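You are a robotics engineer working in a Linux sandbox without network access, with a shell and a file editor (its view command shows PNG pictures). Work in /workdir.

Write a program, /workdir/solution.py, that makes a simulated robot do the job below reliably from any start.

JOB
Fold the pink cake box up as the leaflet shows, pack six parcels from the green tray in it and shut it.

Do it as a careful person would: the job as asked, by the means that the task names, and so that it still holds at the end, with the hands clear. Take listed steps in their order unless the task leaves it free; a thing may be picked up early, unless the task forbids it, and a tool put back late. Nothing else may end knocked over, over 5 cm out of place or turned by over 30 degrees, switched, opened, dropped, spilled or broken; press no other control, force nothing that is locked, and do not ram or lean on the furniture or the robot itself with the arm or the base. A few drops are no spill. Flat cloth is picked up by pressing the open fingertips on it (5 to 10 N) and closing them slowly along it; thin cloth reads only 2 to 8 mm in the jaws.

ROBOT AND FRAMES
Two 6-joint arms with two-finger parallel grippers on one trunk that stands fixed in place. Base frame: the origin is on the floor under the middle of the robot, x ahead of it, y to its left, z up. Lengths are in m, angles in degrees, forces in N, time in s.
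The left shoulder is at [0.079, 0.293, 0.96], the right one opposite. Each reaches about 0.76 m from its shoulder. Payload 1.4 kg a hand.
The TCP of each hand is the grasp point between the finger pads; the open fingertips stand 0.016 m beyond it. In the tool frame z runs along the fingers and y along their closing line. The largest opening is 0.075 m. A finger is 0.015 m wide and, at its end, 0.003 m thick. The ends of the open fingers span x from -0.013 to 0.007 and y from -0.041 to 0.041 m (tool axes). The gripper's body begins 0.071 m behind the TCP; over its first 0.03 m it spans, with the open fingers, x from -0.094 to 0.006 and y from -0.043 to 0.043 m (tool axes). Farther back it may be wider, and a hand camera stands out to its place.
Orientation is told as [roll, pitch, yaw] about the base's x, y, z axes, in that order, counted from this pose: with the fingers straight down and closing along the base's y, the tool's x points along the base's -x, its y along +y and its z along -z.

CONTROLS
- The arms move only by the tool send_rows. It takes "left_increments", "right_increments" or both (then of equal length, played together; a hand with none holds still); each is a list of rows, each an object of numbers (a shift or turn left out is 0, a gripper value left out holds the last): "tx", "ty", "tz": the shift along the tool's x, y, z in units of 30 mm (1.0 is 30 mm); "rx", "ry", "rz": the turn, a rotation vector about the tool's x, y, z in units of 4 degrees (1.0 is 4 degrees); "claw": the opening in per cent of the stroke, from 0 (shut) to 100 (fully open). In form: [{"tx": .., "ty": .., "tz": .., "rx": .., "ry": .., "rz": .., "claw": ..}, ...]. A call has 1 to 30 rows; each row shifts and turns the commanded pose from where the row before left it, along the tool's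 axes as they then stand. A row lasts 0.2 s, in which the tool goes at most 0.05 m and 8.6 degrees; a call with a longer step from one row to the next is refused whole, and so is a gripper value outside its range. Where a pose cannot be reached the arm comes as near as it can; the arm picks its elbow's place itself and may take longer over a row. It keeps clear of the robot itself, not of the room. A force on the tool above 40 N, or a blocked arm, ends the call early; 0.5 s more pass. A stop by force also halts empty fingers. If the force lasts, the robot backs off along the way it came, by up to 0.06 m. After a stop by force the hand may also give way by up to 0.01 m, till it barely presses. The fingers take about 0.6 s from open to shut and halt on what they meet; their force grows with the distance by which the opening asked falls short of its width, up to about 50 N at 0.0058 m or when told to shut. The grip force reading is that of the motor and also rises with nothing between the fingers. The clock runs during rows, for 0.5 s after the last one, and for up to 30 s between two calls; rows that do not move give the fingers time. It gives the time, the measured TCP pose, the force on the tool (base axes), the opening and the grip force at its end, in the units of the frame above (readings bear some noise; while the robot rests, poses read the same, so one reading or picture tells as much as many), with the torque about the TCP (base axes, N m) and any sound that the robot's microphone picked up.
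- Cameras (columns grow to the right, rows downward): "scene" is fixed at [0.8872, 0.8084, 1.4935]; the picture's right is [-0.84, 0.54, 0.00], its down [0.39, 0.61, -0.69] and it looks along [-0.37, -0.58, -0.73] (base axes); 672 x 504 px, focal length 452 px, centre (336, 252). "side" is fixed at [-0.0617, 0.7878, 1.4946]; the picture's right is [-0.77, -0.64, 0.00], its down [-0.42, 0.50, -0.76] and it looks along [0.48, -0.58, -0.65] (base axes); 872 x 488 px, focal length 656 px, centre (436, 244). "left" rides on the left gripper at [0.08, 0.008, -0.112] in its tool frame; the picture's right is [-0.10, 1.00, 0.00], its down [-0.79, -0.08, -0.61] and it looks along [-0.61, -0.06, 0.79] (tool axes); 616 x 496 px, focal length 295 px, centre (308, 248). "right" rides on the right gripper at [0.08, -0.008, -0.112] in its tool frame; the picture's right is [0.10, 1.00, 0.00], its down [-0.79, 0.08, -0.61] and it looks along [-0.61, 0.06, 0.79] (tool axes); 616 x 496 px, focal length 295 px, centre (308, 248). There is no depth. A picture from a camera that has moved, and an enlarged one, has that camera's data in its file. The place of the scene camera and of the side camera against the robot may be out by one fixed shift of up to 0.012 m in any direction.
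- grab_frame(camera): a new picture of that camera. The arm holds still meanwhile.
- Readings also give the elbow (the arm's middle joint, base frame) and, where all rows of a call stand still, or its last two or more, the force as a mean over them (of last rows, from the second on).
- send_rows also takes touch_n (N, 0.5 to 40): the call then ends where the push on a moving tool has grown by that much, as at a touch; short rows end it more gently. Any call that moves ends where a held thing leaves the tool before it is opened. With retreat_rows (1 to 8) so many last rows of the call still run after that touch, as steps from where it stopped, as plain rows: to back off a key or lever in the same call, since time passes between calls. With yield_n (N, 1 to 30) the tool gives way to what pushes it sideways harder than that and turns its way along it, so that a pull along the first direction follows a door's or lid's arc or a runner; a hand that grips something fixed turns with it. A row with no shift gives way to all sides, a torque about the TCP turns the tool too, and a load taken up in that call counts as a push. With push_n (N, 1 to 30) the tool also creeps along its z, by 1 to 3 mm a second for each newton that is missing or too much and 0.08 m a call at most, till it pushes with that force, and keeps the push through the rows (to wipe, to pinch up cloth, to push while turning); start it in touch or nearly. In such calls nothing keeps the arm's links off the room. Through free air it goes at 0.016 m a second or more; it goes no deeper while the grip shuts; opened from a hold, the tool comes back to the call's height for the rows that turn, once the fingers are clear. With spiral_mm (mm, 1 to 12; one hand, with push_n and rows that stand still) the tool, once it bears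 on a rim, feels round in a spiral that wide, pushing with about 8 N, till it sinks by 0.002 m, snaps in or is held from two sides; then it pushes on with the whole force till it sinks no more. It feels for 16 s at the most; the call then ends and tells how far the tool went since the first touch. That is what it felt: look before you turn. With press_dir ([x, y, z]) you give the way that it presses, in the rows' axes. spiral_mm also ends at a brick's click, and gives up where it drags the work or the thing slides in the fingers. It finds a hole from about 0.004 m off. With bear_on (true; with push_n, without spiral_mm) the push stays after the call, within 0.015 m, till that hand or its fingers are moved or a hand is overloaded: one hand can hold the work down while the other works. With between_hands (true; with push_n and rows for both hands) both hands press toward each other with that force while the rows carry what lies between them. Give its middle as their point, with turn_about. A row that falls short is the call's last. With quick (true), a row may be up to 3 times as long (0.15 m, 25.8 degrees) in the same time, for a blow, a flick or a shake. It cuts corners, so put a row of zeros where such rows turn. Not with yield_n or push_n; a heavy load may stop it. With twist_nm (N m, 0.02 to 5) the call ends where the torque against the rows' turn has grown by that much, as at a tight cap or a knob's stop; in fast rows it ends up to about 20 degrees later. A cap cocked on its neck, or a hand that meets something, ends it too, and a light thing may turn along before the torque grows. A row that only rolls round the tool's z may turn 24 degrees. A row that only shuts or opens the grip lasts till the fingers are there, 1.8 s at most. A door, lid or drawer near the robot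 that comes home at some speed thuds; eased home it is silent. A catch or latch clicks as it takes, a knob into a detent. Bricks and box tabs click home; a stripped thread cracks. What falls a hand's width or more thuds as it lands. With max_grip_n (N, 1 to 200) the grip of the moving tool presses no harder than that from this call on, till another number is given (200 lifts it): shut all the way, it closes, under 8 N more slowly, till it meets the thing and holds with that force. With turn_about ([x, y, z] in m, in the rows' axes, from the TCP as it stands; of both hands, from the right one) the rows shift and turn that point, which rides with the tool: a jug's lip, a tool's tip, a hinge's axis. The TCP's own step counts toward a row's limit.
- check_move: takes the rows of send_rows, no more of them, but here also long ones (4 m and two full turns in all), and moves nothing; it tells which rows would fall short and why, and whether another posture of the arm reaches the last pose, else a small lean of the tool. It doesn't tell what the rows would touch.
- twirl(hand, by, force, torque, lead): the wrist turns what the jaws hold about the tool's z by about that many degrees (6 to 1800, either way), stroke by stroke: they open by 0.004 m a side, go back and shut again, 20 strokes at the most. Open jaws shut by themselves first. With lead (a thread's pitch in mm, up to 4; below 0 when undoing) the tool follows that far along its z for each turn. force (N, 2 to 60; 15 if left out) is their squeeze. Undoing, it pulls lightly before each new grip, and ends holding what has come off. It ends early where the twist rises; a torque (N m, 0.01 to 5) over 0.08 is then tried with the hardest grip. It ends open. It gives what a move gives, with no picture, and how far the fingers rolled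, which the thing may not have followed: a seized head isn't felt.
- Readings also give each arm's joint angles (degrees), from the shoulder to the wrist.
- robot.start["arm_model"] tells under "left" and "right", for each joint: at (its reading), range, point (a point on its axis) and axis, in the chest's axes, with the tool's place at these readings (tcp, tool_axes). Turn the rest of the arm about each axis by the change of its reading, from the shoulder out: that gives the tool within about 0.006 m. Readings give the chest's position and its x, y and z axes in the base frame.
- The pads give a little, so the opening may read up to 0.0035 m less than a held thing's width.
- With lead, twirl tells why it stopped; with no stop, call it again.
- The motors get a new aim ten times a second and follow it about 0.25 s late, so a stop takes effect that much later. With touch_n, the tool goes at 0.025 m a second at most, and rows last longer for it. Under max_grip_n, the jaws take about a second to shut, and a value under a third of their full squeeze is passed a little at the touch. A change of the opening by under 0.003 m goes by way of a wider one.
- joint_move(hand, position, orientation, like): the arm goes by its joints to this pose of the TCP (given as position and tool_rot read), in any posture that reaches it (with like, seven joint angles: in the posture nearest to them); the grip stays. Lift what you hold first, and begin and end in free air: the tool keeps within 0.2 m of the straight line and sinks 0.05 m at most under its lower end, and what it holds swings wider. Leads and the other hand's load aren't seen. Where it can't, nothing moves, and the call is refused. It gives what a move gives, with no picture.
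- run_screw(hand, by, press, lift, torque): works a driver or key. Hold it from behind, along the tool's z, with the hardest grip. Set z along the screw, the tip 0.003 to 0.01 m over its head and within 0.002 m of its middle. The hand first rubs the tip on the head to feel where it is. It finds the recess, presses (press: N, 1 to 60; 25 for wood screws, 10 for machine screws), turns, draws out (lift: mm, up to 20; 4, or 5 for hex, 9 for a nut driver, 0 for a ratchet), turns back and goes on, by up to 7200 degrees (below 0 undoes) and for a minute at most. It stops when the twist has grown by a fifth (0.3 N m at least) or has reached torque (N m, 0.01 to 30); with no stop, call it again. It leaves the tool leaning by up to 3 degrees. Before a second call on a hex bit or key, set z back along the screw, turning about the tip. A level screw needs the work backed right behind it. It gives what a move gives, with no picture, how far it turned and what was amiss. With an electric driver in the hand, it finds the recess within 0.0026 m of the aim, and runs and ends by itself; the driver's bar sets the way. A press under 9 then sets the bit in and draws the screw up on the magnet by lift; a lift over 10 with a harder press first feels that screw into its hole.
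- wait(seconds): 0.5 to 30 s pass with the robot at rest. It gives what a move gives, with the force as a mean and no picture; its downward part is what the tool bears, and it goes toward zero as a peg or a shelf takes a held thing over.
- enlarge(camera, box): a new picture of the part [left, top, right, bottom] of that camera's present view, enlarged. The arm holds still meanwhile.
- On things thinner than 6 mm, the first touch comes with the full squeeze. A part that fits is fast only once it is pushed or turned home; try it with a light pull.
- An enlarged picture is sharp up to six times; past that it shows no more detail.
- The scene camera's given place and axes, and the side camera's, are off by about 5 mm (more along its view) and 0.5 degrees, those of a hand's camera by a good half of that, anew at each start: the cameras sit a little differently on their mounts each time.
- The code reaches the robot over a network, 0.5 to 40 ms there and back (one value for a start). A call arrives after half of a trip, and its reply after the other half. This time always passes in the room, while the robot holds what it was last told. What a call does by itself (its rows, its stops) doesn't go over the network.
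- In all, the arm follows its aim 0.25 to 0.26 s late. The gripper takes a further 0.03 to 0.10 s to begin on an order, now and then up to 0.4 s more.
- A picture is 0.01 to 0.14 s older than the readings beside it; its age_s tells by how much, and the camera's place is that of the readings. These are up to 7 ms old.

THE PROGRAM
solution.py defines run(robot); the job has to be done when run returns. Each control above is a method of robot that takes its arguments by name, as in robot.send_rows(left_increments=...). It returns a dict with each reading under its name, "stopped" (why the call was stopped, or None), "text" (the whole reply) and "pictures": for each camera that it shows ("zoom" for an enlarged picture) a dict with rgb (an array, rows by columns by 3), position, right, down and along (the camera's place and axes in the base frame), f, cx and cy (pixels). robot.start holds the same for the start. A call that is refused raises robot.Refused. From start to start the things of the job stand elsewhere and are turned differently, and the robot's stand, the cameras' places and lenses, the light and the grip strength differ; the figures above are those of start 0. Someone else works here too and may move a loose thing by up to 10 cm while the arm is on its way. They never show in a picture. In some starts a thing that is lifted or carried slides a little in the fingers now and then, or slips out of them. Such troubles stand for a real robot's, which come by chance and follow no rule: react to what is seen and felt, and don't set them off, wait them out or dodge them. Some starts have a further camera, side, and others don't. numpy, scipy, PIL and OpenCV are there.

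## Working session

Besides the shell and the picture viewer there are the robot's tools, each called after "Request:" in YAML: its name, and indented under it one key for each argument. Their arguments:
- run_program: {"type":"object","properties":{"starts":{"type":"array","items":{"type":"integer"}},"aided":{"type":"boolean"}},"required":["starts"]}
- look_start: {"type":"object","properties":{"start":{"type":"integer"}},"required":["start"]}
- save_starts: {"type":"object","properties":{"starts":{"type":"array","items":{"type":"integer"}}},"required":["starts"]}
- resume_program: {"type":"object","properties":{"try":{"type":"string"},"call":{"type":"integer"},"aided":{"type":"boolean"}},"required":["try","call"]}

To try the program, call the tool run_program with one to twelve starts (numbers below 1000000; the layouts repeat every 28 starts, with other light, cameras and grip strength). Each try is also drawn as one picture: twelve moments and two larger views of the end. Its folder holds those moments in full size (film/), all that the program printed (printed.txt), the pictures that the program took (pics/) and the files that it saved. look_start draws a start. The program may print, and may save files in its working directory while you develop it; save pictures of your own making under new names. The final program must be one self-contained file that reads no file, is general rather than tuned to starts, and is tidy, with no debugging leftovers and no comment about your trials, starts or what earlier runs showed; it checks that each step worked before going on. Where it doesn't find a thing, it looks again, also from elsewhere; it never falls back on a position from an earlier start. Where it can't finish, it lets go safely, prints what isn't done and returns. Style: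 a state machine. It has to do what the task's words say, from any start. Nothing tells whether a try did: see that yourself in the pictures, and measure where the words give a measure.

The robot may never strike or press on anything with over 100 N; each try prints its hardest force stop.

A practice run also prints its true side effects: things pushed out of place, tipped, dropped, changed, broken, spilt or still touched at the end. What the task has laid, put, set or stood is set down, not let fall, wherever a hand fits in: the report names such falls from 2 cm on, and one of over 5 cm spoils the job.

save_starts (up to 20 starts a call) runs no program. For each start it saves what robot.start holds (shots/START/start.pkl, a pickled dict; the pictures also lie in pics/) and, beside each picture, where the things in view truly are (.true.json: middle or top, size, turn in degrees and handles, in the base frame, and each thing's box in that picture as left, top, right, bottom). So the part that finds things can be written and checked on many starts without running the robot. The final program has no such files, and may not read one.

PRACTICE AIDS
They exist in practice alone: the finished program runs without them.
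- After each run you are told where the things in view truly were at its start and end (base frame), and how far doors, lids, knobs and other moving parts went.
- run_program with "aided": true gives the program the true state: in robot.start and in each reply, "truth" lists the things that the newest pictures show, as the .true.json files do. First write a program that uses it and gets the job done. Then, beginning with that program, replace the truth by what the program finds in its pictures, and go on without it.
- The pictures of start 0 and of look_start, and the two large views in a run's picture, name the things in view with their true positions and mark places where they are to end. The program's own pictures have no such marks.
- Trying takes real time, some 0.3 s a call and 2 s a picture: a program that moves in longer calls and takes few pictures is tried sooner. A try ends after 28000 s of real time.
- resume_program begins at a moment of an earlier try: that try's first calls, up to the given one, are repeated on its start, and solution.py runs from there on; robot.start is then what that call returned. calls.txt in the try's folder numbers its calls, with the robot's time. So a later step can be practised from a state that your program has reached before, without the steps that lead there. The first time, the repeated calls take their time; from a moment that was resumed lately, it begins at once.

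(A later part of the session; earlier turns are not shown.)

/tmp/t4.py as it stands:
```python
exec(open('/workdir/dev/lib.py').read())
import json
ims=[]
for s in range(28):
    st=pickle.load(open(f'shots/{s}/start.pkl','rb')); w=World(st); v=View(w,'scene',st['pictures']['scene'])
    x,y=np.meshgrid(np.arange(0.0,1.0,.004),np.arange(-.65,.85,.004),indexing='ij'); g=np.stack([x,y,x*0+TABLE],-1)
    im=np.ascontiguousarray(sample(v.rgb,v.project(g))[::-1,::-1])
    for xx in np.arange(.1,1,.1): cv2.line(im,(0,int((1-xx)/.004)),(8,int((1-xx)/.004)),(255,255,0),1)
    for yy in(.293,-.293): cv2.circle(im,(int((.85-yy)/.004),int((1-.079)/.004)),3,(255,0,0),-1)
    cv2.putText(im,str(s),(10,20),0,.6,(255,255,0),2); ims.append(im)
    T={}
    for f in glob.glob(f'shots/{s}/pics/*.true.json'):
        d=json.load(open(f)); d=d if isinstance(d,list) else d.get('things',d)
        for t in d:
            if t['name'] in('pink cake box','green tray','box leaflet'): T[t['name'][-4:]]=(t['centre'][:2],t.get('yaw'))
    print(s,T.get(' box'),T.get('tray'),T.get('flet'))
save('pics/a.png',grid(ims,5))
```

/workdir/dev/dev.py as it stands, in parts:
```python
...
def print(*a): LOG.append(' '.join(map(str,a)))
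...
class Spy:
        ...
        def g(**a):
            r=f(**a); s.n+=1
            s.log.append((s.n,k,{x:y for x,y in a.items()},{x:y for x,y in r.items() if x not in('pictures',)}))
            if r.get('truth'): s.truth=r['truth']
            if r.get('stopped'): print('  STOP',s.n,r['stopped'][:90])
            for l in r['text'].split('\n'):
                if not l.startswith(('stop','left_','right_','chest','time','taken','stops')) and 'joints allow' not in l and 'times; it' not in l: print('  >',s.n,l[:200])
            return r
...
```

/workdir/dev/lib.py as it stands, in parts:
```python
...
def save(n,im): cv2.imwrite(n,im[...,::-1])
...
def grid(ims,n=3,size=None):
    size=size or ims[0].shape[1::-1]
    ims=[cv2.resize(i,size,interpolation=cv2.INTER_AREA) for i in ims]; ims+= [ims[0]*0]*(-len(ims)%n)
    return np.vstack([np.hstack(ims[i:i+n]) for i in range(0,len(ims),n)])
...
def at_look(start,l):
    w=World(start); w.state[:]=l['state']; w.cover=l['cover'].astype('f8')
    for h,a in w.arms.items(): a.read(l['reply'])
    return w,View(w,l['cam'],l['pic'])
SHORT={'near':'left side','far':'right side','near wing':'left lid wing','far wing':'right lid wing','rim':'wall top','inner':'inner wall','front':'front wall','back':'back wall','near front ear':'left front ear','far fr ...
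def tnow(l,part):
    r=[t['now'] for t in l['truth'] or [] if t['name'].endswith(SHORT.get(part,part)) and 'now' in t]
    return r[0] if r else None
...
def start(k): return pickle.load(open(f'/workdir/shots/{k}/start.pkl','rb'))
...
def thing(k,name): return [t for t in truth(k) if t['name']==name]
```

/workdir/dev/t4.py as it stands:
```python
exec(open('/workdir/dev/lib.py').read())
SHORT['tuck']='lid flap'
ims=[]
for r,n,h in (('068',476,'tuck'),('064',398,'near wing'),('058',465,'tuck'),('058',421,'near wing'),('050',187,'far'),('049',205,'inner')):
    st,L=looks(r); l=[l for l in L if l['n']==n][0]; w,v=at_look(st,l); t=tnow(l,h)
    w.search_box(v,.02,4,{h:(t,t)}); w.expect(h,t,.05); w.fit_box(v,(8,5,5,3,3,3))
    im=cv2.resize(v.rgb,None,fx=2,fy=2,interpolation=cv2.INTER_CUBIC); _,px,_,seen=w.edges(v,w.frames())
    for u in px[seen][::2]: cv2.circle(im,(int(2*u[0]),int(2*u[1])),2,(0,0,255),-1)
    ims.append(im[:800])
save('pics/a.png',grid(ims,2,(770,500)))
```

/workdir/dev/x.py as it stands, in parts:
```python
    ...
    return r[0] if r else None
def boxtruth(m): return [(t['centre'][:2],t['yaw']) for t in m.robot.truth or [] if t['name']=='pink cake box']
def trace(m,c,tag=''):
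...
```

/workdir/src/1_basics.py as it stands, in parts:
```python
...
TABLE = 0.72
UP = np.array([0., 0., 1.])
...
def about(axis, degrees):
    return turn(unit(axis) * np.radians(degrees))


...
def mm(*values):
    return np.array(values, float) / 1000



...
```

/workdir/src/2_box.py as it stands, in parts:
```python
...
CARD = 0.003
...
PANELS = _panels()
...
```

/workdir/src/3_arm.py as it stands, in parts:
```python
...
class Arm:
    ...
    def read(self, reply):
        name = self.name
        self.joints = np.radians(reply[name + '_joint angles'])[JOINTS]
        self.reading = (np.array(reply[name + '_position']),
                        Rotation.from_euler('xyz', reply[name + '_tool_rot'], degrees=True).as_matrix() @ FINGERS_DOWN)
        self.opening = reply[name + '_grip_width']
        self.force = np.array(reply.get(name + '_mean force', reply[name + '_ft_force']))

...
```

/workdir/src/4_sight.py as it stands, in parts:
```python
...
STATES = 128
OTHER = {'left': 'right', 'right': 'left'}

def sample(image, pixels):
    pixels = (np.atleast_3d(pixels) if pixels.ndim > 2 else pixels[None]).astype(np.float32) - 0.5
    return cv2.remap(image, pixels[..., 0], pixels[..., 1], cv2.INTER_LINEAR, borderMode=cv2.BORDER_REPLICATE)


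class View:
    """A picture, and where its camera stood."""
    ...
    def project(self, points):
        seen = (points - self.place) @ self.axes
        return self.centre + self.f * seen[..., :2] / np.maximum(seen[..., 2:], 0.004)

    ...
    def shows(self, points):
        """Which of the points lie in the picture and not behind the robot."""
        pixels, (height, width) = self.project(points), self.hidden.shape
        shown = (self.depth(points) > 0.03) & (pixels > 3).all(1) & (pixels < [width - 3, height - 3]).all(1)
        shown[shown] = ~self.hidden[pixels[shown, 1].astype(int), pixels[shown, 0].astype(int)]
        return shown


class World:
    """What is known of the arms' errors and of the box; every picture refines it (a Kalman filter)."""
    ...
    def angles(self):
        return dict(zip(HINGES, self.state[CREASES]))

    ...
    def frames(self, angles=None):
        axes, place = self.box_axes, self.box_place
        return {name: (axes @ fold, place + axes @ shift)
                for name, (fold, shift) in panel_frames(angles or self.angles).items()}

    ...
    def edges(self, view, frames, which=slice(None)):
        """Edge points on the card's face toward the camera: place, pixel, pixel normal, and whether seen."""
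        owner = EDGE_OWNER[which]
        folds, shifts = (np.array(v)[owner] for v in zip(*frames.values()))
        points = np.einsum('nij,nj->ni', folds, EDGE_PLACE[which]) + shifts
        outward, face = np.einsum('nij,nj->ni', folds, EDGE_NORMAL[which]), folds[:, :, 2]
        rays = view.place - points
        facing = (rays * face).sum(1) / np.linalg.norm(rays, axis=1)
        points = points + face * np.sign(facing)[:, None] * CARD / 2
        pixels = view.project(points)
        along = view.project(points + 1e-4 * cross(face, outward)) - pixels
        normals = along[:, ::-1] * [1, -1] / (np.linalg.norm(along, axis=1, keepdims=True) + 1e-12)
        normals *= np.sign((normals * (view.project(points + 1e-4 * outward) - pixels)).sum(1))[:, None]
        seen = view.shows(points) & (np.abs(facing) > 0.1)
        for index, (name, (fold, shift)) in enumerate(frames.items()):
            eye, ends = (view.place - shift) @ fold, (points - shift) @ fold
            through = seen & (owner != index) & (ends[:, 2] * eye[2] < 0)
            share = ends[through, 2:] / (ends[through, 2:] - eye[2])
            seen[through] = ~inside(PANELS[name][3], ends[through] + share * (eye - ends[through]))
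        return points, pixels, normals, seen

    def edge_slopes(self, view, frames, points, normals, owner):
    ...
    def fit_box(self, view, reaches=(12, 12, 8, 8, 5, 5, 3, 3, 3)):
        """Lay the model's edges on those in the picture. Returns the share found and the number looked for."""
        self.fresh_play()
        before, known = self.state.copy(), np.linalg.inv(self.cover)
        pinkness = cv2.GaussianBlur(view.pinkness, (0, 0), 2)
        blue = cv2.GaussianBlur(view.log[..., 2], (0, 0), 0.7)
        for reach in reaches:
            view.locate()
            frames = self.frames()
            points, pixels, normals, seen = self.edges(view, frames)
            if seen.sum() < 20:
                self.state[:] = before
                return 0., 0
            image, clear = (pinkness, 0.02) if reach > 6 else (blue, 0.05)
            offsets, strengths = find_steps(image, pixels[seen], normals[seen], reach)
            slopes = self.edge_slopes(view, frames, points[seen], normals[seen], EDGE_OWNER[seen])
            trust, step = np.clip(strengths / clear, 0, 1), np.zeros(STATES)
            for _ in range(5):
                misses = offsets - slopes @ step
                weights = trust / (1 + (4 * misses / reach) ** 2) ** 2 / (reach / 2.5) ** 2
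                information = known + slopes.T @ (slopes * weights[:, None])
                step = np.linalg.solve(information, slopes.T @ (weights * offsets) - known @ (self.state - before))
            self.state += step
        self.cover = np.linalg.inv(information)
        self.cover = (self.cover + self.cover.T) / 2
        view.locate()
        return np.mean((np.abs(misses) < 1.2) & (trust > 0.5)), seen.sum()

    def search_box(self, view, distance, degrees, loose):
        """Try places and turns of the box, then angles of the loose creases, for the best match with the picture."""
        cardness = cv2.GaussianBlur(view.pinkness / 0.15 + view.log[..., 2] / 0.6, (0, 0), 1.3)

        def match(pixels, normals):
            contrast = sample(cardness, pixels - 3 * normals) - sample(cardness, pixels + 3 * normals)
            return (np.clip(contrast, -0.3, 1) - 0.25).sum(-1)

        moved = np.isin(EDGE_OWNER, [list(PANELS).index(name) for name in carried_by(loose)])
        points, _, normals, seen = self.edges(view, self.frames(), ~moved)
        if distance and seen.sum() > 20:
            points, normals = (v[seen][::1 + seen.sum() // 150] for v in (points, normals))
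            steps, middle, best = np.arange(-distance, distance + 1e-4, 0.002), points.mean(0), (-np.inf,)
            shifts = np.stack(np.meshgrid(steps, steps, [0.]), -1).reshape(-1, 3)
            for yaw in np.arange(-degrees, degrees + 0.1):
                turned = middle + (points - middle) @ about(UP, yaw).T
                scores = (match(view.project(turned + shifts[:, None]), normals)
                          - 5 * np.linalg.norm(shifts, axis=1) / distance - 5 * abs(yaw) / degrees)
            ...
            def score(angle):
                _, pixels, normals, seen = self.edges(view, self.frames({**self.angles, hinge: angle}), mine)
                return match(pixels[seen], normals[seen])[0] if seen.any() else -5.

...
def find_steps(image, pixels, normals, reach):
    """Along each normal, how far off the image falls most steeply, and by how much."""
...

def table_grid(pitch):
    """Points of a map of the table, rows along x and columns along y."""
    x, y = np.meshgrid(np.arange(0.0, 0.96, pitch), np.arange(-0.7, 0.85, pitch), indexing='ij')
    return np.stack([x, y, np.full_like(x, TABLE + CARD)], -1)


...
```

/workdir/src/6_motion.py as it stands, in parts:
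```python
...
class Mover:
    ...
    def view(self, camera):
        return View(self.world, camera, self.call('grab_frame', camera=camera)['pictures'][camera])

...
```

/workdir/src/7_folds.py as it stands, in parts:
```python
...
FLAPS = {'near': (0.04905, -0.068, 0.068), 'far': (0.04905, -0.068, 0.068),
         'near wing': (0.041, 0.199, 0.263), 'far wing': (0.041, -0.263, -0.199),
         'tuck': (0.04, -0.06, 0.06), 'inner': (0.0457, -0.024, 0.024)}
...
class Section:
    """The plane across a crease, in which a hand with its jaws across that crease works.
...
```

View /workdir/pics/a.png

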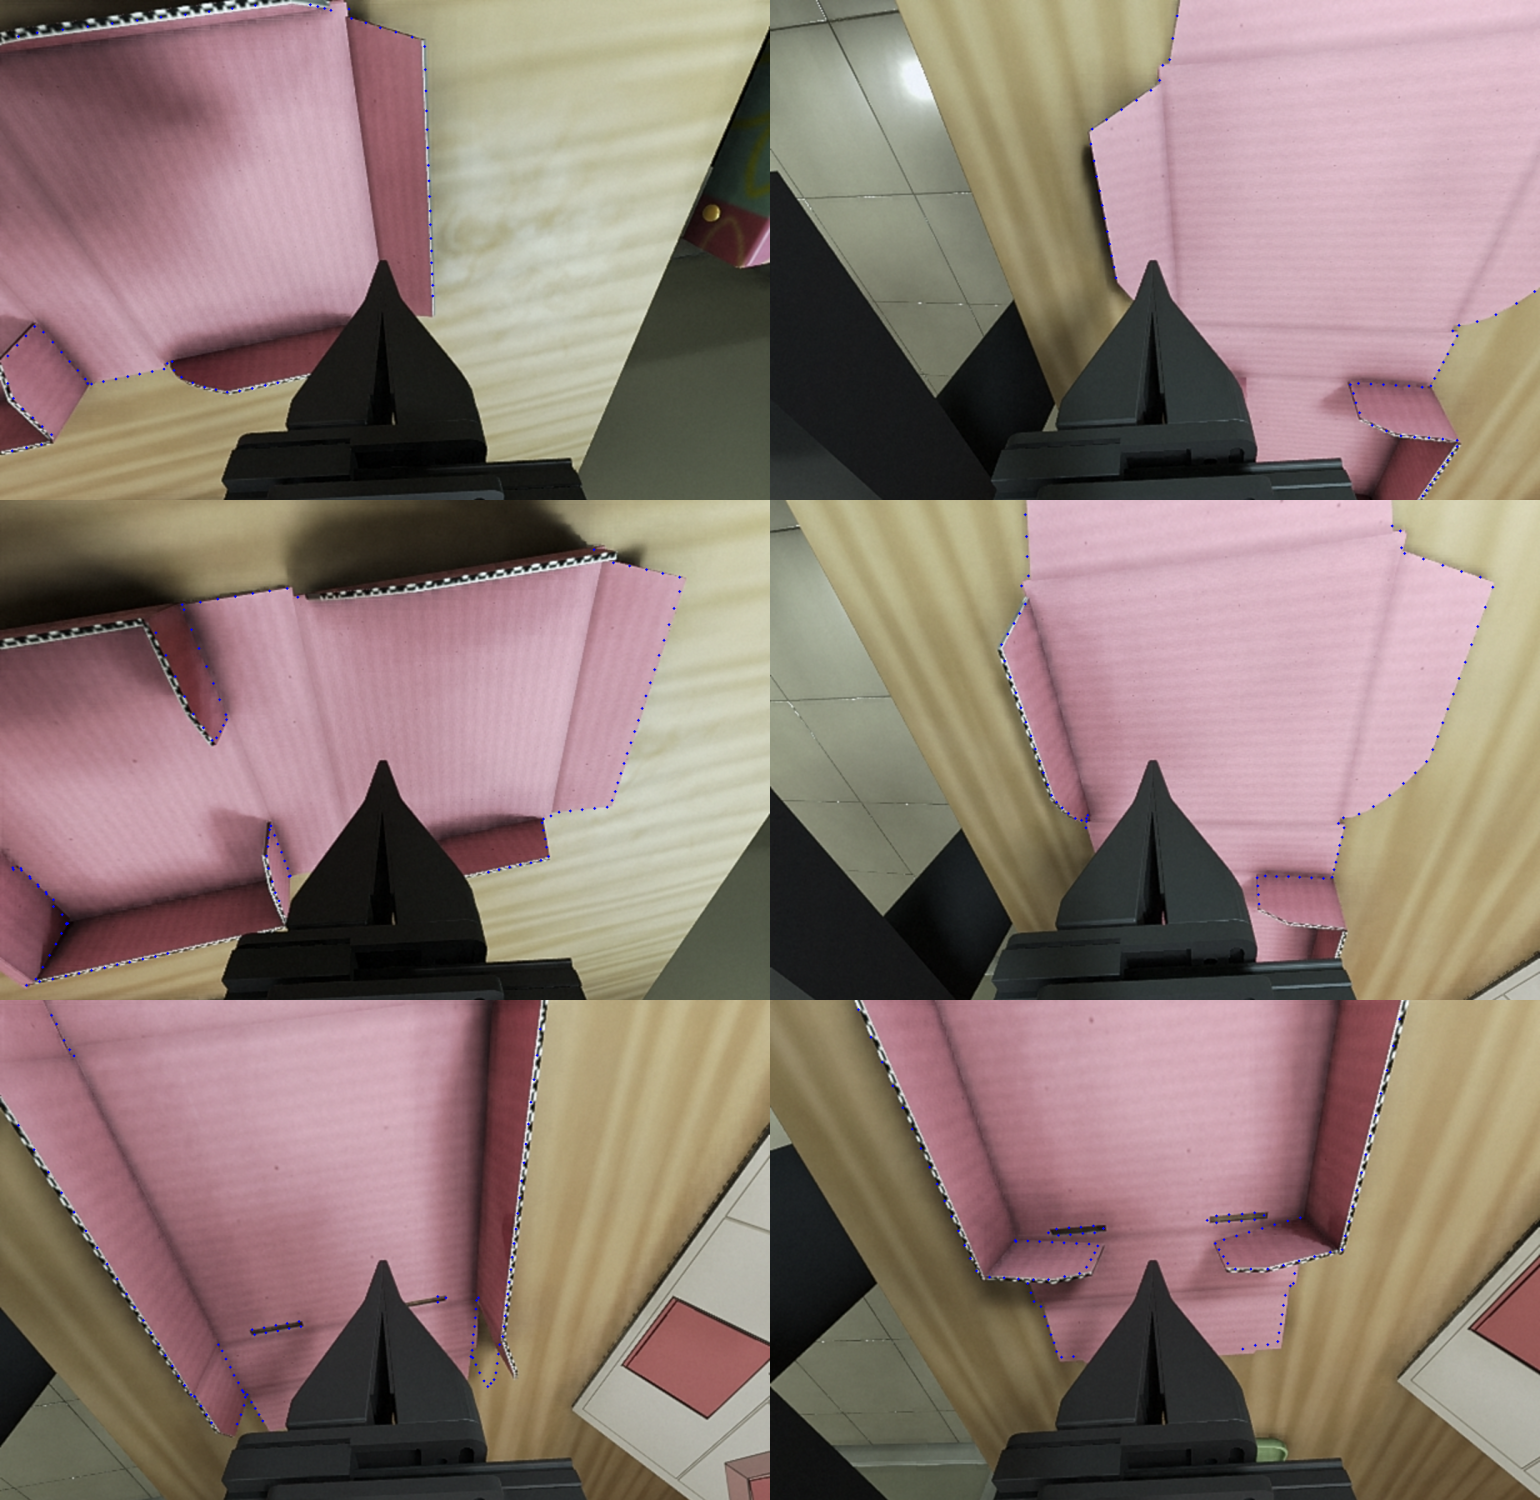

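```bash
cd /workdir && python3 - <<'E'
s=open('/workdir/src/4_sight.py').read()
s=s.replace('''        """Edge points on the card's face toward the camera: place, pixel, pixel normal, and whether seen."""''','''        """Edge points: place, pixel, pixel normal, whether seen, and the look of each (a layer of the view).

        An edge that points up shows its white cut, and counts at the far face of the card; the others at the near one.
        """''')
s=s.replace('''        points = points + face * np.sign(facing)[:, None] * CARD / 2
''','''        cut = (outward[:, 2] > 0.35) & ((rays * outward).sum(1) > 0.25 * np.linalg.norm(rays, axis=1))
        looks = np.where(cut, CUT, np.where(face[:, 2] > 0.97, FLAT, SHADED))
        points = points + face * np.where(cut == (facing > 0), -CARD / 2, CARD / 2)[:, None]
''')
s=s.replace('''        normals *= np.sign((normals * (view.project(points + 1e-4 * outward) - pixels)).sum(1))[:, None]
        seen = view.shows(points) & (np.abs(facing) > 0.1)
''','''        normals *= np.sign((normals * (view.project(points + 1e-4 * outward) - pixels)).sum(1))[:, None]
        seen = view.shows(points) & (np.abs(facing) > 0.1)
''')
s=s.replace("        return points, pixels, normals, seen\n","        return points, pixels, normals, seen, looks\n")
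s=s.replace("points, pixels, normals, seen = self.edges(view, frames)","points, pixels, normals, seen, looks = self.edges(view, frames)")
s=s.replace('''        pinkness = cv2.GaussianBlur(view.pinkness, (0, 0), 2)
        blue = cv2.GaussianBlur(view.log[..., 2], (0, 0), 0.7)
''','''        coarse = cv2.GaussianBlur(view.pinkness, (0, 0), 2) / 0.02
        blue = cv2.GaussianBlur(view.log[..., 2], (0, 0), 0.7) / 0.05
        fine = {FLAT: blue, CUT: blue, SHADED: cv2.GaussianBlur(view.pinkness, (0, 0), 1) / 0.025 + KB * blue}
''')
s=s.replace('''            image, clear = (pinkness, 0.02) if reach > 6 else (blue, 0.05)
            offsets, strengths = find_steps(image, pixels[seen], normals[seen], reach)
''','''            steps = [find_steps(coarse if reach > 6 else image, pixels[seen], normals[seen], reach) for image in fine.values()]
            offsets, strengths = np.choose(looks[seen], np.array(steps))
''').replace("np.clip(strengths / clear, 0, 1)","np.clip(strengths, 0, 1)")
s=s.replace("OTHER = {","FLAT, CUT, SHADED = range(3)\nKB=0.2\nOTHER = {")
s=s.replace("points, _, normals, seen = self.edges(view, self.frames(), ~moved)","points, _, normals, seen, _ = self.edges(view, self.frames(), ~moved)")
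s=s.replace("_, pixels, normals, seen = self.edges(","_, pixels, normals, seen, _ = self.edges(")
s=s.replace("view.pinkness / 0.15 + view.log[..., 2] / 0.6","view.pinkness / 0.15 + view.log[..., 2] / KS").replace("KB=0.2","KB=0.2;KS=0.6")
open('/workdir/src/4_sight.py','w').write(s)
E
sed -i 's/_,px,_,seen=w.edges/_,px,_,seen,_=w.edges/' dev/lib.py dev/t4.py
cat > dev/t2.py <<'E'
exec(open('/workdir/dev/lib.py').read())
SHORT['tuck']='lid flap'
C=[];seen=set()
for r in sorted(glob.glob('runs/*/looks.pkl')):
    r=r.split('/')[1][:3]; st,L=looks(r)
    for l in L:
        for h in l.get('loose') or {}:
            t=tnow(l,h)
            if t is not None and (h,round(t)) not in seen and h in FLAPS and r!='051': C.append((r,st,l,h,t)); seen.add((h,round(t)))
for r,st,l,h,t in C:
    o=''
    for KB,KS in ((0,.6),(.2,1.2),(.5,3)):
        w,v=at_look(st,l); w.search_box(v,.02,4,{h:(0,120)}); a=w.angles[h]; f=w.fit_box(v,(8,5,5,3,3,3))
        o+=' | %3.0f %5.1f %.2f'%(a-t,w.angles[h]-t,f[0])
    sec=Section(w,h,'left',0,0,1)
    print(r,l['n'],'%9s %5.1f u %4.0f'%(h,t,(v.place-sec.origin)@sec.out*1e3),o)
E
python3 dev/t2.py
```

```text
039 243     inner  91.3 u  -99  |  -1   1.5 0.61 |  -1   1.6 0.63 |  -1   1.7 0.61
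049 205     inner   7.8 u -165  |   4   8.7 0.52 |   4   8.4 0.55 |   2   7.9 0.59
050 149       far  87.7 u  -86  |   0   1.7 0.55 |   0   1.7 0.55 |   0   1.6 0.55
050 168       far  88.8 u  -83  |   3   2.3 0.56 |   1   2.2 0.57 |  -1   2.1 0.58
050 187       far  90.6 u  -87  |   3   2.4 0.57 |   1   2.3 0.58 |   1   2.3 0.59
050 206      near  85.8 u -107  |   6   5.0 0.50 |   6   5.0 0.50 |   6   4.9 0.51
050 225      near  87.7 u -109  |   4   4.9 0.50 |   4   4.9 0.51 |   4   4.9 0.52
052 309     inner  10.4 u -162  |   2   6.7 0.61 |   2   6.2 0.64 |   2   5.9 0.67
055 322     inner  13.3 u -157  |  -1   2.4 0.54 |  -1   2.0 0.54 |  -1   1.9 0.54
058 384 near wing  27.0 u -157  |  -3  -0.5 0.93 |  -3  -0.7 0.94 |  -1  -0.5 0.95
058 396 near wing  64.4 u  -47  |  -6  -0.6 0.59 |  -0   2.4 0.68 |  -0   2.6 0.78
058 409 near wing  78.9 u -107  |   5   2.9 0.68 |   1   2.8 0.68 |   1   2.8 0.77
058 421 near wing  88.4 u -109  |  -0   2.5 0.67 |  -0   2.5 0.68 |  -0   2.4 0.74
058 431  far wing  26.2 u -159  |  -8  -2.7 0.65 |  -8  -2.8 0.71 |  -6  -2.4 0.72
058 442  far wing  77.0 u  -25  |   3   2.7 0.52 |   1   0.1 0.46 |   1   0.0 0.47
058 455  far wing  86.6 u  -92  |   1   2.4 0.58 |   1   2.5 0.57 |   1   2.5 0.57
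058 465      tuck  28.1 u -152  |  -2  -0.9 0.41 |  -2   1.0 0.52 |  30  26.1 0.47
058 476      tuck  87.1 u  -24  |   3   3.4 0.62 |   3   3.7 0.65 |   3   3.7 0.74
058 488      tuck  94.1 u  -87  |  -0   2.0 0.60 |  -0   1.6 0.63 |   4   2.0 0.64
064 385 near wing  15.5 u -161  |  -4  -0.5 0.94 |  -4  -0.6 0.94 |  -4  -0.7 0.95
064 398 near wing  30.9 u  -36  |   1  -2.0 0.75 |   1  -1.3 0.77 |   1  -0.9 0.82
064 407  far wing  26.6 u -148  |  -7  -2.3 0.66 |  -5  -2.0 0.73 |  -5  -2.2 0.74
064 419  far wing  75.3 u  -23  | -19 -20.2 0.26 | -21 -21.8 0.18 |  -1  -0.8 0.40
064 429      tuck  14.4 u -163  |  -0   1.0 0.48 |  -0   2.2 0.60 |  -4   0.7 0.56
064 440      tuck  64.5 u  -24  |  -2   1.2 0.66 |   2   1.5 0.77 |   2   1.5 0.88
064 452      tuck  93.3 u  -89  |  -1   1.8 0.58 |  -1   1.5 0.62 |   1   1.5 0.64
068 476      tuck  47.4 u  -23  |  -3  -1.3 0.64 |   7   3.0 0.70 |   5   2.4 0.73
068 487      tuck  74.7 u  -29  |   1   2.6 0.62 |   1   2.7 0.61 |   5   3.7 0.69
```

```bash
cd /workdir && python3 - <<'E'
s=open('/workdir/src/4_sight.py').read()
s=s.replace("points = points + face * np.where(cut == (facing > 0), -CARD / 2, CARD / 2)[:, None]","points = points + face * (np.sign(facing) * np.where(cut, KC, 0.5) * CARD)[:, None]")
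s=s.replace("CUT: blue,","CUT: blue if KB else cv2.GaussianBlur(view.pinkness, (0, 0), 1) / 0.025,").replace("+ KB * blue","+ 0.2 * blue").replace("KS=0.6","KS=1.5;KC=0")
open('/workdir/src/4_sight.py','w').write(s)
E
sed -i 's/for KB,KS in .*:$/for KB,KC in ((1,0),(0,-.5),(0,-.25),(0,0)):/' dev/t2.py; python3 dev/t2.py
```

```text
039 243     inner  91.3 u  -99  |  -3  -0.2 0.68 |  -1  -0.6 0.68 |  -1  -1.4 0.69 |  -3  -2.5 0.71
049 205     inner   7.8 u -165  |   6   8.8 0.57 |   4   8.5 0.54 |   6   8.6 0.58 |   6   8.9 0.62
050 149       far  87.7 u  -85  |  -2   0.2 0.62 |   0  -0.4 0.53 |   0  -1.7 0.54 |  -2  -2.4 0.55
050 168       far  88.8 u  -81  |  -1  -0.6 0.55 |   1   0.3 0.54 |  -1  -0.5 0.54 |  -1  -2.2 0.55
050 187       far  90.6 u  -85  |  -1  -0.4 0.55 |   1   1.7 0.55 |  -1  -1.2 0.54 |  -1  -1.8 0.58
050 206      near  85.8 u -104  |   2   2.8 0.56 |   6   3.2 0.57 |   2   1.5 0.57 |   2   0.1 0.57
050 225      near  87.7 u -105  |   0   2.7 0.56 |   4   3.0 0.54 |   0   0.6 0.54 |   0  -0.5 0.56
052 309     inner  10.4 u -161  |   4   5.8 0.43 |   2   6.2 0.60 |   2   6.2 0.51 |   4   6.1 0.39
055 322     inner  13.3 u -158  |  -1   2.1 0.60 |  -1   2.1 0.55 |  -1   2.4 0.56 |  -1   2.0 0.55
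058 384 near wing  27.0 u -157  |  -3  -0.7 0.94 |  -3  -0.7 0.94 |  -3  -0.7 0.94 |  -3  -0.7 0.94
058 396 near wing  64.4 u  -48  |  -2   0.7 0.75 |  -0   1.7 0.68 |  -2   0.7 0.69 |  -2   0.0 0.70
058 409 near wing  78.9 u -107  |  -1   0.6 0.66 |   1   0.9 0.65 |  -1  -0.4 0.67 |  -1  -0.9 0.71
058 421 near wing  88.4 u -109  |  -2   0.4 0.72 |  -0  -0.2 0.71 |  -0  -1.4 0.69 |  -2  -2.3 0.72
058 431  far wing  26.2 u -158  |  -8  -1.6 0.80 |  -8  -1.9 0.71 |  -8  -1.5 0.76 |  -8  -1.1 0.74
058 442  far wing  77.0 u  -25  |  -5  -2.3 0.51 |   1   0.4 0.53 |   1   0.6 0.50 |  -5  -2.3 0.53
058 455  far wing  86.6 u  -92  |  -1   0.7 0.69 |   1   1.7 0.72 |  -1   0.6 0.74 |  -1  -0.2 0.71
058 465      tuck  28.1 u -152  |  20  17.8 0.53 |  -2  -1.8 0.54 |  -2  -1.3 0.58 |  20  18.6 0.57
058 476      tuck  87.1 u  -23  |   1   1.2 0.73 |   3   1.2 0.66 |   3  -0.1 0.69 |   1  -1.1 0.69
058 488      tuck  94.1 u  -89  |   2   0.9 0.55 |  -0   0.4 0.54 |   2   2.1 0.60 |   2   0.5 0.60
064 385 near wing  15.5 u -161  |  -4  -0.6 0.94 |  -4  -0.6 0.94 |  -4  -0.6 0.94 |  -4  -0.6 0.94
064 398 near wing  30.9 u  -36  | -19 -22.8 0.73 |   1  -0.7 0.76 |   1  -0.1 0.78 | -19 -22.1 0.72
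064 407  far wing  26.6 u -148  |  -5  -2.4 0.73 |  -5  -1.7 0.66 |  -5  -1.4 0.68 |  -5  -1.3 0.70
064 419  far wing  75.3 u   -4  | -25 -24.8 0.23 |  -1  -0.5 0.32 | -21 -21.4 0.17 | -25 -26.3 0.22
064 429      tuck  14.4 u -163  |  -0   1.0 0.57 |  -0  -1.5 0.46 |  -0  -0.1 0.60 |  -0   0.8 0.63
064 440      tuck  64.5 u  -25  |  -4  -2.9 0.71 |   2   0.9 0.73 |  -4  -1.9 0.69 |  -4  -1.0 0.72
064 452      tuck  93.3 u  -90  |  -3  -1.0 0.63 |  -1  -0.8 0.54 |  -1  -1.5 0.59 |  -3  -2.5 0.63
068 476      tuck  47.4 u  -25  |   5   0.4 0.73 |   7   7.6 0.56 |   5   4.6 0.69 |   5   2.4 0.76
068 487      tuck  74.7 u  -28  |  -1  -1.5 0.72 |   1   4.2 0.65 |  -1   0.1 0.67 |  -1  -1.8 0.70
```

```bash
cd /workdir && python3 - <<'E'
s=open('/workdir/src/4_sight.py').read()
s=s.replace("FLAT, CUT, SHADED = range(3)\nKB=0.2;KS=1.5;KC=0\n","").replace("/ KS","/ 1.5")
s=s.replace("whether seen, and the look of each (a layer of the view).","whether seen, and whether their panel lies flat.")
s=s.replace("        looks = np.where(cut, CUT, np.where(face[:, 2] > 0.97, FLAT, SHADED))\n","")
s=s.replace("points = points + face * (np.sign(facing) * np.where(cut, KC, 0.5) * CARD)[:, None]","points = points + face * np.where(cut == (facing > 0), -CARD / 2, CARD / 2)[:, None]")
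s=s.replace("return points, pixels, normals, seen, looks","return points, pixels, normals, seen, face[:, 2] > 0.97")
s=s.replace("seen, looks = self.edges(view, frames)","seen, flat = self.edges(view, frames)")
a=s.index("        coarse = cv2"); b=s.index("        for reach in reaches:")
s=s[:a]+'''        coarse, fine = (cv2.GaussianBlur(view.pinkness, (0, 0), blur) / clear for blur, clear in ((2, 0.02), (1, 0.025)))
        blue = cv2.GaussianBlur(view.log[..., 2], (0, 0), 0.7) / 0.05
'''+s[b:]
a=s.index("            steps = [find_steps"); b=s.index("            slopes = self.edge_slopes")
s=s[:a]+'''            offsets, strengths = np.where(flat[seen], *(find_steps(coarse if reach > 6 else image, pixels[seen], normals[seen], reach)
                                                        for image in (blue, fine)))
'''+s[b:]
open('/workdir/src/4_sight.py','w').write(s)
E
sed -i 's/for KB,KC in .*:$/for KB in (0,):/' dev/t2.py; python3 dev/t2.py | awk '{printf "%s/%s:%s(%s) ", $1,$2,$(NF-1),$NF}'; echo; grep -h '"f"\|focal' shots/{0,1,2,3,4,5}/pics/000_left.json | head -3; python3 - <<'E'
exec(open('/workdir/dev/lib.py').read())
for k in range(0,28,3):
    st=start(k); p=st['pictures']['right']; w=World(st); a=w.arms['right']; print(k,p['f'],p['rgb'].shape,p['cx'],p['cy'],((np.array(p['position'])-a.reading[0])@a.reading[1]).round(3)*1e3,(np.array(p['along'])@a.reading[1]),st['pictures']['scene']['f'],st['pictures']['scene']['rgb'].shape)
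E
```

```text
039/243:-0.6(0.62) 049/205:8.8(0.51) 050/149:-0.4(0.54) 050/168:0.3(0.52) 050/187:1.7(0.55) 050/206:3.2(0.55) 050/225:3.0(0.55) 052/309:6.5(0.57) 055/322:2.3(0.55) 058/384:-0.5(0.93) 058/396:0.9(0.66) 058/409:0.5(0.66) 058/421:-0.2(0.71) 058/431:-1.2(0.68) 058/442:0.2(0.48) 058/455:1.7(0.68) 058/465:-1.4(0.51) 058/476:1.1(0.55) 058/488:0.7(0.53) 064/385:-0.5(0.94) 064/398:-1.1(0.72) 064/407:-1.3(0.61) 064/419:-0.3(0.32) 064/429:-2.3(0.44) 064/440:0.8(0.59) 064/452:2.0(0.48) 068/476:7.6(0.56) 068/487:3.8(0.65) 
{"position": [0.2785, 0.1759, 1.0447], "right": [0.1089, 0.994, 0.0068], "down": [0.7796, -0.0896, 0.6199], "along": [0.6168, -0.0623, -0.7847], "f": 294.8, "cx": 308.0, "cy": 248.0, "age_s": 0.054}
{"position": [0.2479, 0.0733, 1.0445], "right": [0.1046, 0.9944, -0.01], "down": [0.7853, -0.0763, 0.6145], "along": [0.6103, -0.0721, -0.7889], "f": 294.8, "cx": 308.0, "cy": 248.0, "age_s": 0.108}
{"position": [0.2383, 0.1094, 1.0445], "right": [0.1059, 0.9943, -0.0119], "down": [0.7844, -0.0761, 0.6156], "along": [0.6112, -0.0745, -0.788], "f": 294.8, "cx": 308.0, "cy": 248.0, "age_s": 0.033}
0 294.8 (496, 616, 3) 308.0 248.0 [  81.   -7. -112.] [-0.61  0.06  0.79] 452.3 (504, 672, 3)
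3 294.8 (496, 616, 3) 308.0 248.0 [  80.   -9. -111.] [-0.61  0.06  0.79] 492.4 (504, 672, 3)
6 294.8 (496, 616, 3) 308.0 248.0 [  79.   -8. -111.] [-0.61  0.06  0.79] 437.3 (504, 672, 3)
9 294.8 (496, 616, 3) 308.0 248.0 [  80.   -7. -111.] [-0.61  0.06  0.79] 463.2 (504, 672, 3)
12 294.8 (496, 616, 3) 308.0 248.0 [  80.   -7. -111.] [-0.61  0.06  0.79] 499.7 (504, 672, 3)
15 294.8 (496, 616, 3) 308.0 248.0 [  81.   -9. -111.] [-0.61  0.06  0.79] 464.2 (504, 672, 3)
18 294.8 (496, 616, 3) 308.0 248.0 [  81.   -9. -111.] [-0.61  0.06  0.79] 489.9 (504, 672, 3)
21 294.8 (496, 616, 3) 308.0 248.0 [  81.   -8. -112.] [-0.61  0.06  0.79] 663.7 (504, 672, 3)
24 294.8 (496, 616, 3) 308.0 248.0 [  81.   -9. -111.] [-0.61  0.06  0.79] 457.8 (504, 672, 3)
27 294.8 (496, 616, 3) 308.0 248.0 [  80.   -7. -112.] [-0.61  0.06  0.79] 437.5 (504, 672, 3)
```

```bash
cd /workdir && python3 - <<'E'
exec(open('/workdir/dev/lib.py').read())
ims=[]
for k in range(28):
    st=start(k); w=World(st); t=thing(k,'green tray')
    if not t: print('no tray',k); continue
    c=np.array(t[0]['centre'])
    for cam in ('right','scene') if k%2 else ('right','side'):
        v=View(w,cam,st['pictures'][cam]); x,y=np.meshgrid(np.arange(.17,-.17,-.002),np.arange(.17,-.17,-.002),indexing='ij'); g=np.stack([x+c[0],y+c[1],x*0+.735],-1)
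        im=sample(v.rgb,v.project(g)); im[~v.shows(g.reshape(-1,3)).reshape(g.shape[:2])]//=4; cv2.putText(im,f'{k}{cam[:2]}',(3,16),0,.5,(255,0,0),1); ims.append(im)
save('pics/a.png',grid(ims,8))
E
```

```text
no tray 0
no tray 4
no tray 7
no tray 8
no tray 9
no tray 10
no tray 13
no tray 14
no tray 21
no tray 22
no tray 25
no tray 26
```

View /workdir/pics/a.png

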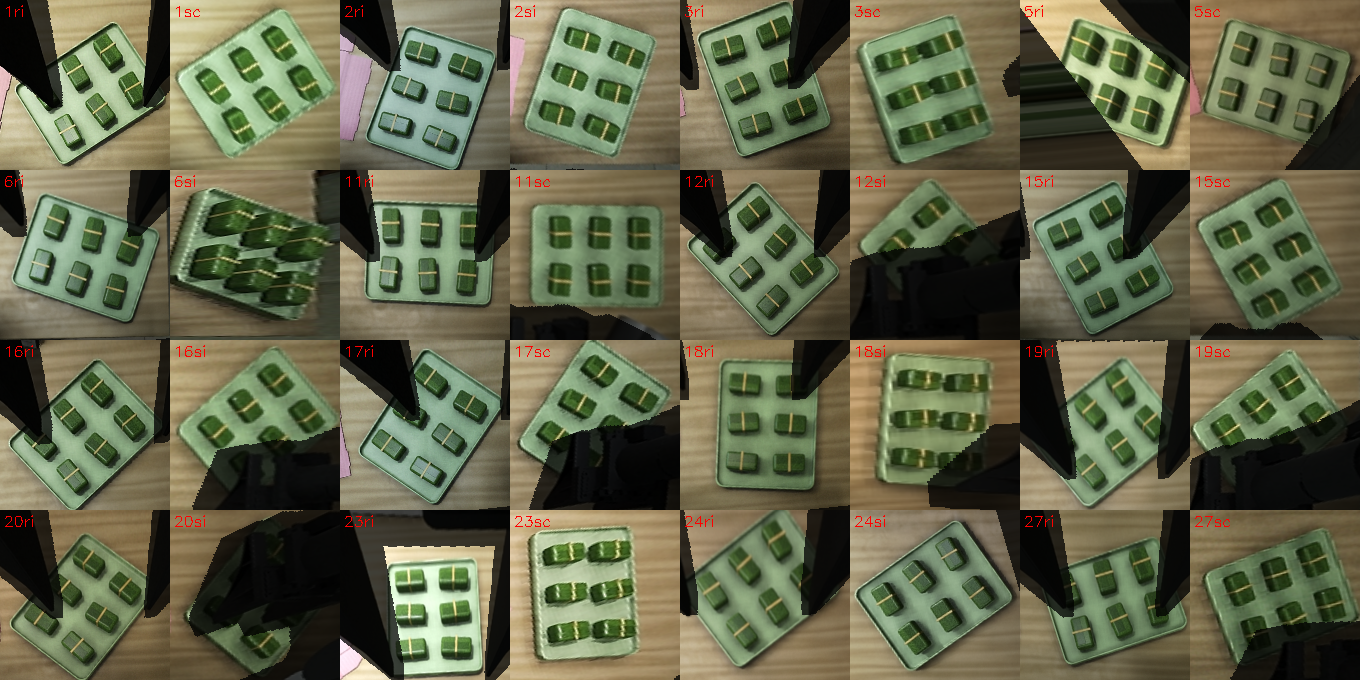

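```bash
cd /workdir && python3 - <<'E'
s=open('/workdir/src/4_sight.py').read()
s=s[:s.index("\n\ndef table_grid")]
open('/workdir/src/4_sight.py','w').write(s)
E
cat > src/5_finding.py <<'E'


# ---------------------------------------------------------------- finding things in maps of the table
TRAY = mm(200, 260, 12)
PARCEL = mm(64, 36, 19)
PARCEL_LEVEL = TABLE + 0.0035 + PARCEL[2] / 2


def level_grid(low, high, pitch, height):
    """Points of a map, rows along x and columns along y."""
    x, y = np.meshgrid(*(np.arange(a, b, pitch) for a, b in zip(low, high)), indexing='ij')
    return np.stack([x, y, np.full_like(x, height)], -1)


def seen_from_above(view, grid):
    """The logarithms of red, green and blue at the points of a map, and which of them the view shows."""
    return (*np.moveaxis(sample(view.log, view.project(grid)), -1, 0),
            view.shows(grid.reshape(-1, 3)).reshape(grid.shape[:2]))


def rectangle(size):
    return np.array([(-1, -1), (1, -1), (1, 1), (-1, 1)]) * size[:2] / 2


def stencil(outlines, yaw, pitch, half):
    shape = np.zeros((2 * half + 1,) * 2, np.uint8)
    for outline in outlines:
        corners = outline @ about(UP, yaw)[:2, :2].T / pitch + half
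        cv2.fillPoly(shape, [np.round(corners[:, ::-1] * 16).astype(np.int32)], 1, shift=4)
    return shape.astype(np.float32)


def find_shape(views, colour, outlines, height, yaws, pitch=0.005):
    """Place, turn and quality of a flat shape's best match in a map of where its colour is."""
    grid = level_grid((0.1, -0.8), (1.0, 0.9), pitch, height)
    votes = sum(np.clip(colour(red, green, blue), -1, 1) * shown for red, green, blue, shown in
                (seen_from_above(view, grid) for view in views))
    half, best = int(max(np.linalg.norm(o, axis=1).max() for o in outlines) / pitch) + 5, (-np.inf,)
    padded = np.pad(np.clip(votes, -1, 1).astype(np.float32), half)
    for yaw in yaws:
        shape = stencil(outlines, yaw, pitch, half)
        weights = 2 * shape - cv2.dilate(shape, np.ones((9, 9)))
        scores = cv2.matchTemplate(padded, weights, cv2.TM_CCORR) / np.abs(weights).sum()
        if scores.max() > best[0]:
            best = scores.max(), grid[np.unravel_index(scores.argmax(), scores.shape)], yaw
    return best[1], best[2], best[0]


def find_blank(views):
    def pink(red, green, blue):
        return np.where(green > np.log(262), (blue - green + 0.05) / 0.05, np.minimum(blue - green + 0.08, red - green - 0.05) / 0.1)

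    return find_shape(views, pink, [panel[3] for panel in PANELS.values()], TABLE + CARD, range(-180, 180, 3))


def find_tray(views):
    def green_tint(red, green, blue):
        return np.minimum(green - red - 0.01, green - blue - 0.03) / 0.08

    return find_shape(views, green_tint, [rectangle(TRAY)], TABLE + TRAY[2], range(0, 180, 3))


def find_table_edge(views, box, pitch=0.005):
    """The x at which, between the robot and the box, the wood of the table begins."""
    grid = level_grid((0.1, box[1] - 0.5), (box[0], box[1] + 0.5), pitch, TABLE)
    rises = 0
    for view in views:
        red, _, blue, shown = seen_from_above(view, grid)
        rises += (np.clip((red - blue)[4:] - (red - blue)[:-4], -0.2, 0.2) * (shown[4:] & shown[:-4])).sum(1)
    return grid[2 + np.convolve(rises, np.ones(3), 'same').argmax(), 0, 0]


def find_parcels(view, middle, reach, pitch=0.0015):
    """Place, turn and quality of each parcel about a point: a dark green block with a yellow band across it."""
    grid = level_grid(middle[:2] - reach - 0.05, middle[:2] + reach + 0.05, pitch, PARCEL_LEVEL)
    red, green, blue, shown = seen_from_above(view, grid)
    lighter = cv2.morphologyEx(red * shown, cv2.MORPH_CLOSE, cv2.getStructuringElement(cv2.MORPH_ELLIPSE, (45, 45)))
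    dark = np.clip((lighter - red) / 0.3 - 0.4, 0, 1) * np.clip((green - red) / 0.08, 0, 1) * shown
    dark = cv2.morphologyEx(dark, cv2.MORPH_CLOSE, np.ones((6, 6)))
    band = np.clip(cv2.morphologyEx(red + red - blue, cv2.MORPH_TOPHAT, np.ones((7, 7))) / 0.5, 0, 1) * dark
    half = int(0.055 / pitch)

    def match(yaw, slant, part):
        """The top and the foot of a parcel seen aslant lie apart in the map, to either side of its middle."""
        slant = slant @ about(UP, yaw)[:2, :2]
        outline = cv2.convexHull(np.vstack([rectangle(PARCEL) + slant, rectangle(PARCEL) - slant]).astype(np.float32))[:, 0]
        body, strip = (stencil([o], yaw, pitch, half) for o in (outline, rectangle(mm(2, 32)) + slant))
        rim = cv2.dilate(body, np.ones((9, 9))) - body
        return (cv2.filter2D(dark[part], -1, body / body.sum() - 0.7 * rim / rim.sum(), borderType=cv2.BORDER_CONSTANT)
                + cv2.filter2D(band[part], -1, 0.4 * strip / strip.sum(), borderType=cv2.BORDER_CONSTANT))

    rough, found = np.max([match(yaw, np.zeros(2), ...) for yaw in range(0, 180, 15)], 0), []
    while rough.max() > 0.5 and len(found) < 12:
        cell = np.unravel_index(rough.argmax(), rough.shape)
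        part = tuple(slice(max(k - half - 10, 0), k + half + 11) for k in cell)
        away = grid[cell] - view.place
        near = np.linalg.norm(grid[part] - grid[cell], axis=-1) < 0.012
        scores = np.array([match(yaw, away[:2] / -away[2] * PARCEL[2] / 2, part) * near for yaw in range(0, 180, 3)])
        step, *best = np.unravel_index(scores.argmax(), scores.shape)
        place = grid[part][tuple(best)]
        found.append((place, 3. * step, scores.max()))
        rough[cell] = 0
        rough[(np.abs((grid - place) @ about(UP, 3. * step))[..., :2] < PARCEL[:2] * 0.8).all(-1)] = 0
    return found
E
sed -i '/^PARCEL = mm(64, 36, 19)/d' src/9_parcels.py
cat > dev/t5.py <<'E'
exec(open('/workdir/dev/lib.py').read())
ims=[]
for k in range(28):
    st=start(k); w=World(st); V={c:View(w,c,p) for c,p in st['pictures'].items()}; vs=[V[c] for c in ('scene','left','right')]
    p,y,q=find_blank(vs); b=thing(k,'pink cake box')[0]; tp,ty,tq=find_tray(vs); P=thing(k,'parcel')
    c=np.mean([t['centre'] for t in P],0)
    o='%2d box %s %3d q%.2f | tray %s q%.2f | edge %.3f %.3f |'%(k,((p-b['centre'])[:2]*1e3).round(),y-b['yaw'],q,((tp-c)[:2]*1e3).round() if len(P)==6 else len(P),tq,find_table_edge([V['scene']],p),find_table_edge(vs,p))
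    v=V['right']; t0=time.time(); F=find_parcels(v,tp,.17); o+=' %.1fs '%(time.time()-t0)+' '.join('%.2f'%f[2] for f in F); print(o)
    g=level_grid(tp[:2]-.17,tp[:2]+.17,.0015,PARCEL_LEVEL); im=sample(v.rgb,v.project(g)); im[~v.shows(g.reshape(-1,3)).reshape(g.shape[:2])]//=4
    for pl,yw,q in F: cv2.polylines(im,[((rectangle(PARCEL)@about(UP,yw)[:2,:2].T+pl[:2]-g[0,0,:2])/.0015)[:,::-1].round().astype('i4')],True,(255,0,0) if q>.8 else (0,0,255))
    cv2.putText(im,f'{k}',(3,16),0,.5,(255,255,0),1); ims.append(im)
save('pics/a.png',grid(ims,7,(227,227)))
E
python3 dev/t5.py
```

```text
 0 box [ 2. -1.]   2 q0.87 | tray [4. 3.] q0.85 | edge 0.245 0.245 | 0.9s 1.26 1.26 0.82 0.80 1.11 0.84 0.91
 1 box [-4. -6.]  -1 q0.76 | tray [-2. -2.] q0.81 | edge 0.250 0.245 | 0.8s 1.14 1.16 1.18 1.11 0.71 0.62
 2 box [-4. -9.]   2 q0.76 | tray [-15.  -7.] q0.72 | edge 0.195 0.195 | 0.8s 1.26 1.23 1.18 1.10 1.14 0.86
 3 box [2. 0.]   0 q0.92 | tray [8. 3.] q0.86 | edge 0.190 0.195 | 0.8s 1.23 1.09 1.04 1.08 0.98 0.69
 4 box [  2. -14.]  -1 q0.81 | tray [ -3. -11.] q0.78 | edge 0.125 0.245 | 0.9s 1.18 1.16 1.12 1.10 0.74 0.81 0.44
 5 box [  6. -10.]   1 q0.66 | tray [  1. -15.] q0.84 | edge 0.300 0.295 | 0.8s 1.24 1.21 1.13 0.85 1.00 0.99
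 6 box [-2. -5.]  -1 q0.89 | tray [-3.  2.] q0.82 | edge 0.190 0.190 | 0.9s 1.16 1.15 1.15 1.19 1.06 0.57 0.73
 7 box [2. 8.]  -2 q0.67 | tray [ 4. 14.] q0.81 | edge 0.205 0.205 | 0.4s 0.99 0.54 0.46
 8 box [19. -8.]   1 q0.75 | tray [ 29. -22.] q0.73 | edge 0.175 0.175 | 0.2s 1.11
 9 box [-1. -6.]   4 q0.75 | tray [ 3. -4.] q0.82 | edge 0.175 0.180 | 0.2s 0.99
10 box [1. 1.]  -2 q0.68 | tray [ 1. -5.] q0.77 | edge 0.255 0.255 | 0.8s 1.04 1.14 0.94 0.76 0.67 0.67
11 box [  0. -12.]   2 q0.82 | tray [ 8. -9.] q0.87 | edge 0.240 0.240 | 0.9s 1.24 1.20 1.22 1.13 1.00 0.95 0.55
12 box [-4. -2.]   2 q0.88 | tray [-5. -4.] q0.89 | edge 0.280 0.285 | 0.7s 1.23 1.05 1.15 1.10 1.16
13 box [ 5. -3.]   0 q0.90 | tray [9. 3.] q0.87 | edge 0.305 0.305 | 0.6s 1.05 1.10 0.92 0.62 0.61
14 box [12. -3.]   0 q0.86 | tray [17.  0.] q0.78 | edge 0.280 0.305 | 0.8s 1.24 1.19 1.16 1.18 1.10 1.10
15 box [-2.  8.]   0 q0.87 | tray [-5.  8.] q0.90 | edge 0.245 0.245 | 0.9s 1.21 1.22 1.20 1.07 1.11 0.57 0.40
16 box [-6. -2.]  -4 q0.81 | tray [-14.   3.] q0.84 | edge 0.205 0.200 | 1.1s 1.14 1.14 1.12 1.05 1.06 0.68 0.57 0.52 0.51
17 box [ 7. -1.]  -1 q0.87 | tray [ 8. -0.] q0.85 | edge 0.255 0.255 | 0.8s 1.18 1.17 1.20 1.16 0.69 0.49
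18 box [-3. -2.]  -2 q0.90 | tray [ 1. -2.] q0.88 | edge 0.200 0.200 | 0.8s 1.17 1.13 1.06 1.07 1.02 0.51
19 box [1. 1.]   0 q0.90 | tray [-10.   2.] q0.79 | edge 0.245 0.245 | 0.7s 1.21 1.11 1.12 0.99 1.09
20 box [-10.  -1.]   0 q0.87 | tray [-9. -4.] q0.87 | edge 0.235 0.235 | 0.8s 1.18 1.16 1.12 0.99 1.10 0.89
21 box [-1. -3.]  -2 q0.87 | tray [ -1. -11.] q0.74 | edge 0.245 0.245 | 0.8s 1.18 1.19 1.15 1.15 0.60 0.49
22 box [-4.  3.]  -1 q0.90 | tray [-3.  5.] q0.92 | edge 0.145 0.150 | 1.0s 0.89 1.10 1.12 0.89 0.70 0.65 0.61 0.48
23 box [1. 5.]  -1 q0.86 | tray [ 3. 12.] q0.77 | edge 0.350 0.140 | 1.0s 1.26 1.08 1.15 1.19 1.00 1.09 0.74 0.64
24 box [16. -5.]   0 q0.89 | tray [12.  7.] q0.81 | edge 0.140 0.255 | 0.8s 1.11 1.03 1.02 1.06 0.99 0.54
25 box [-11.   2.]   0 q0.91 | tray [-1.  5.] q0.80 | edge 0.185 0.185 | 0.8s 1.23 0.97 0.67 1.10 0.91 0.61
26 box [10. -5.]   0 q0.87 | tray [  2. -19.] q0.71 | edge 0.300 0.300 | 0.6s 1.26 1.12 1.05 0.70
27 box [  4. -13.]   0 q0.93 | tray [ -6. -16.] q0.88 | edge 0.245 0.245 | 0.8s 1.12 1.11 1.12 1.12 0.67 0.55
```

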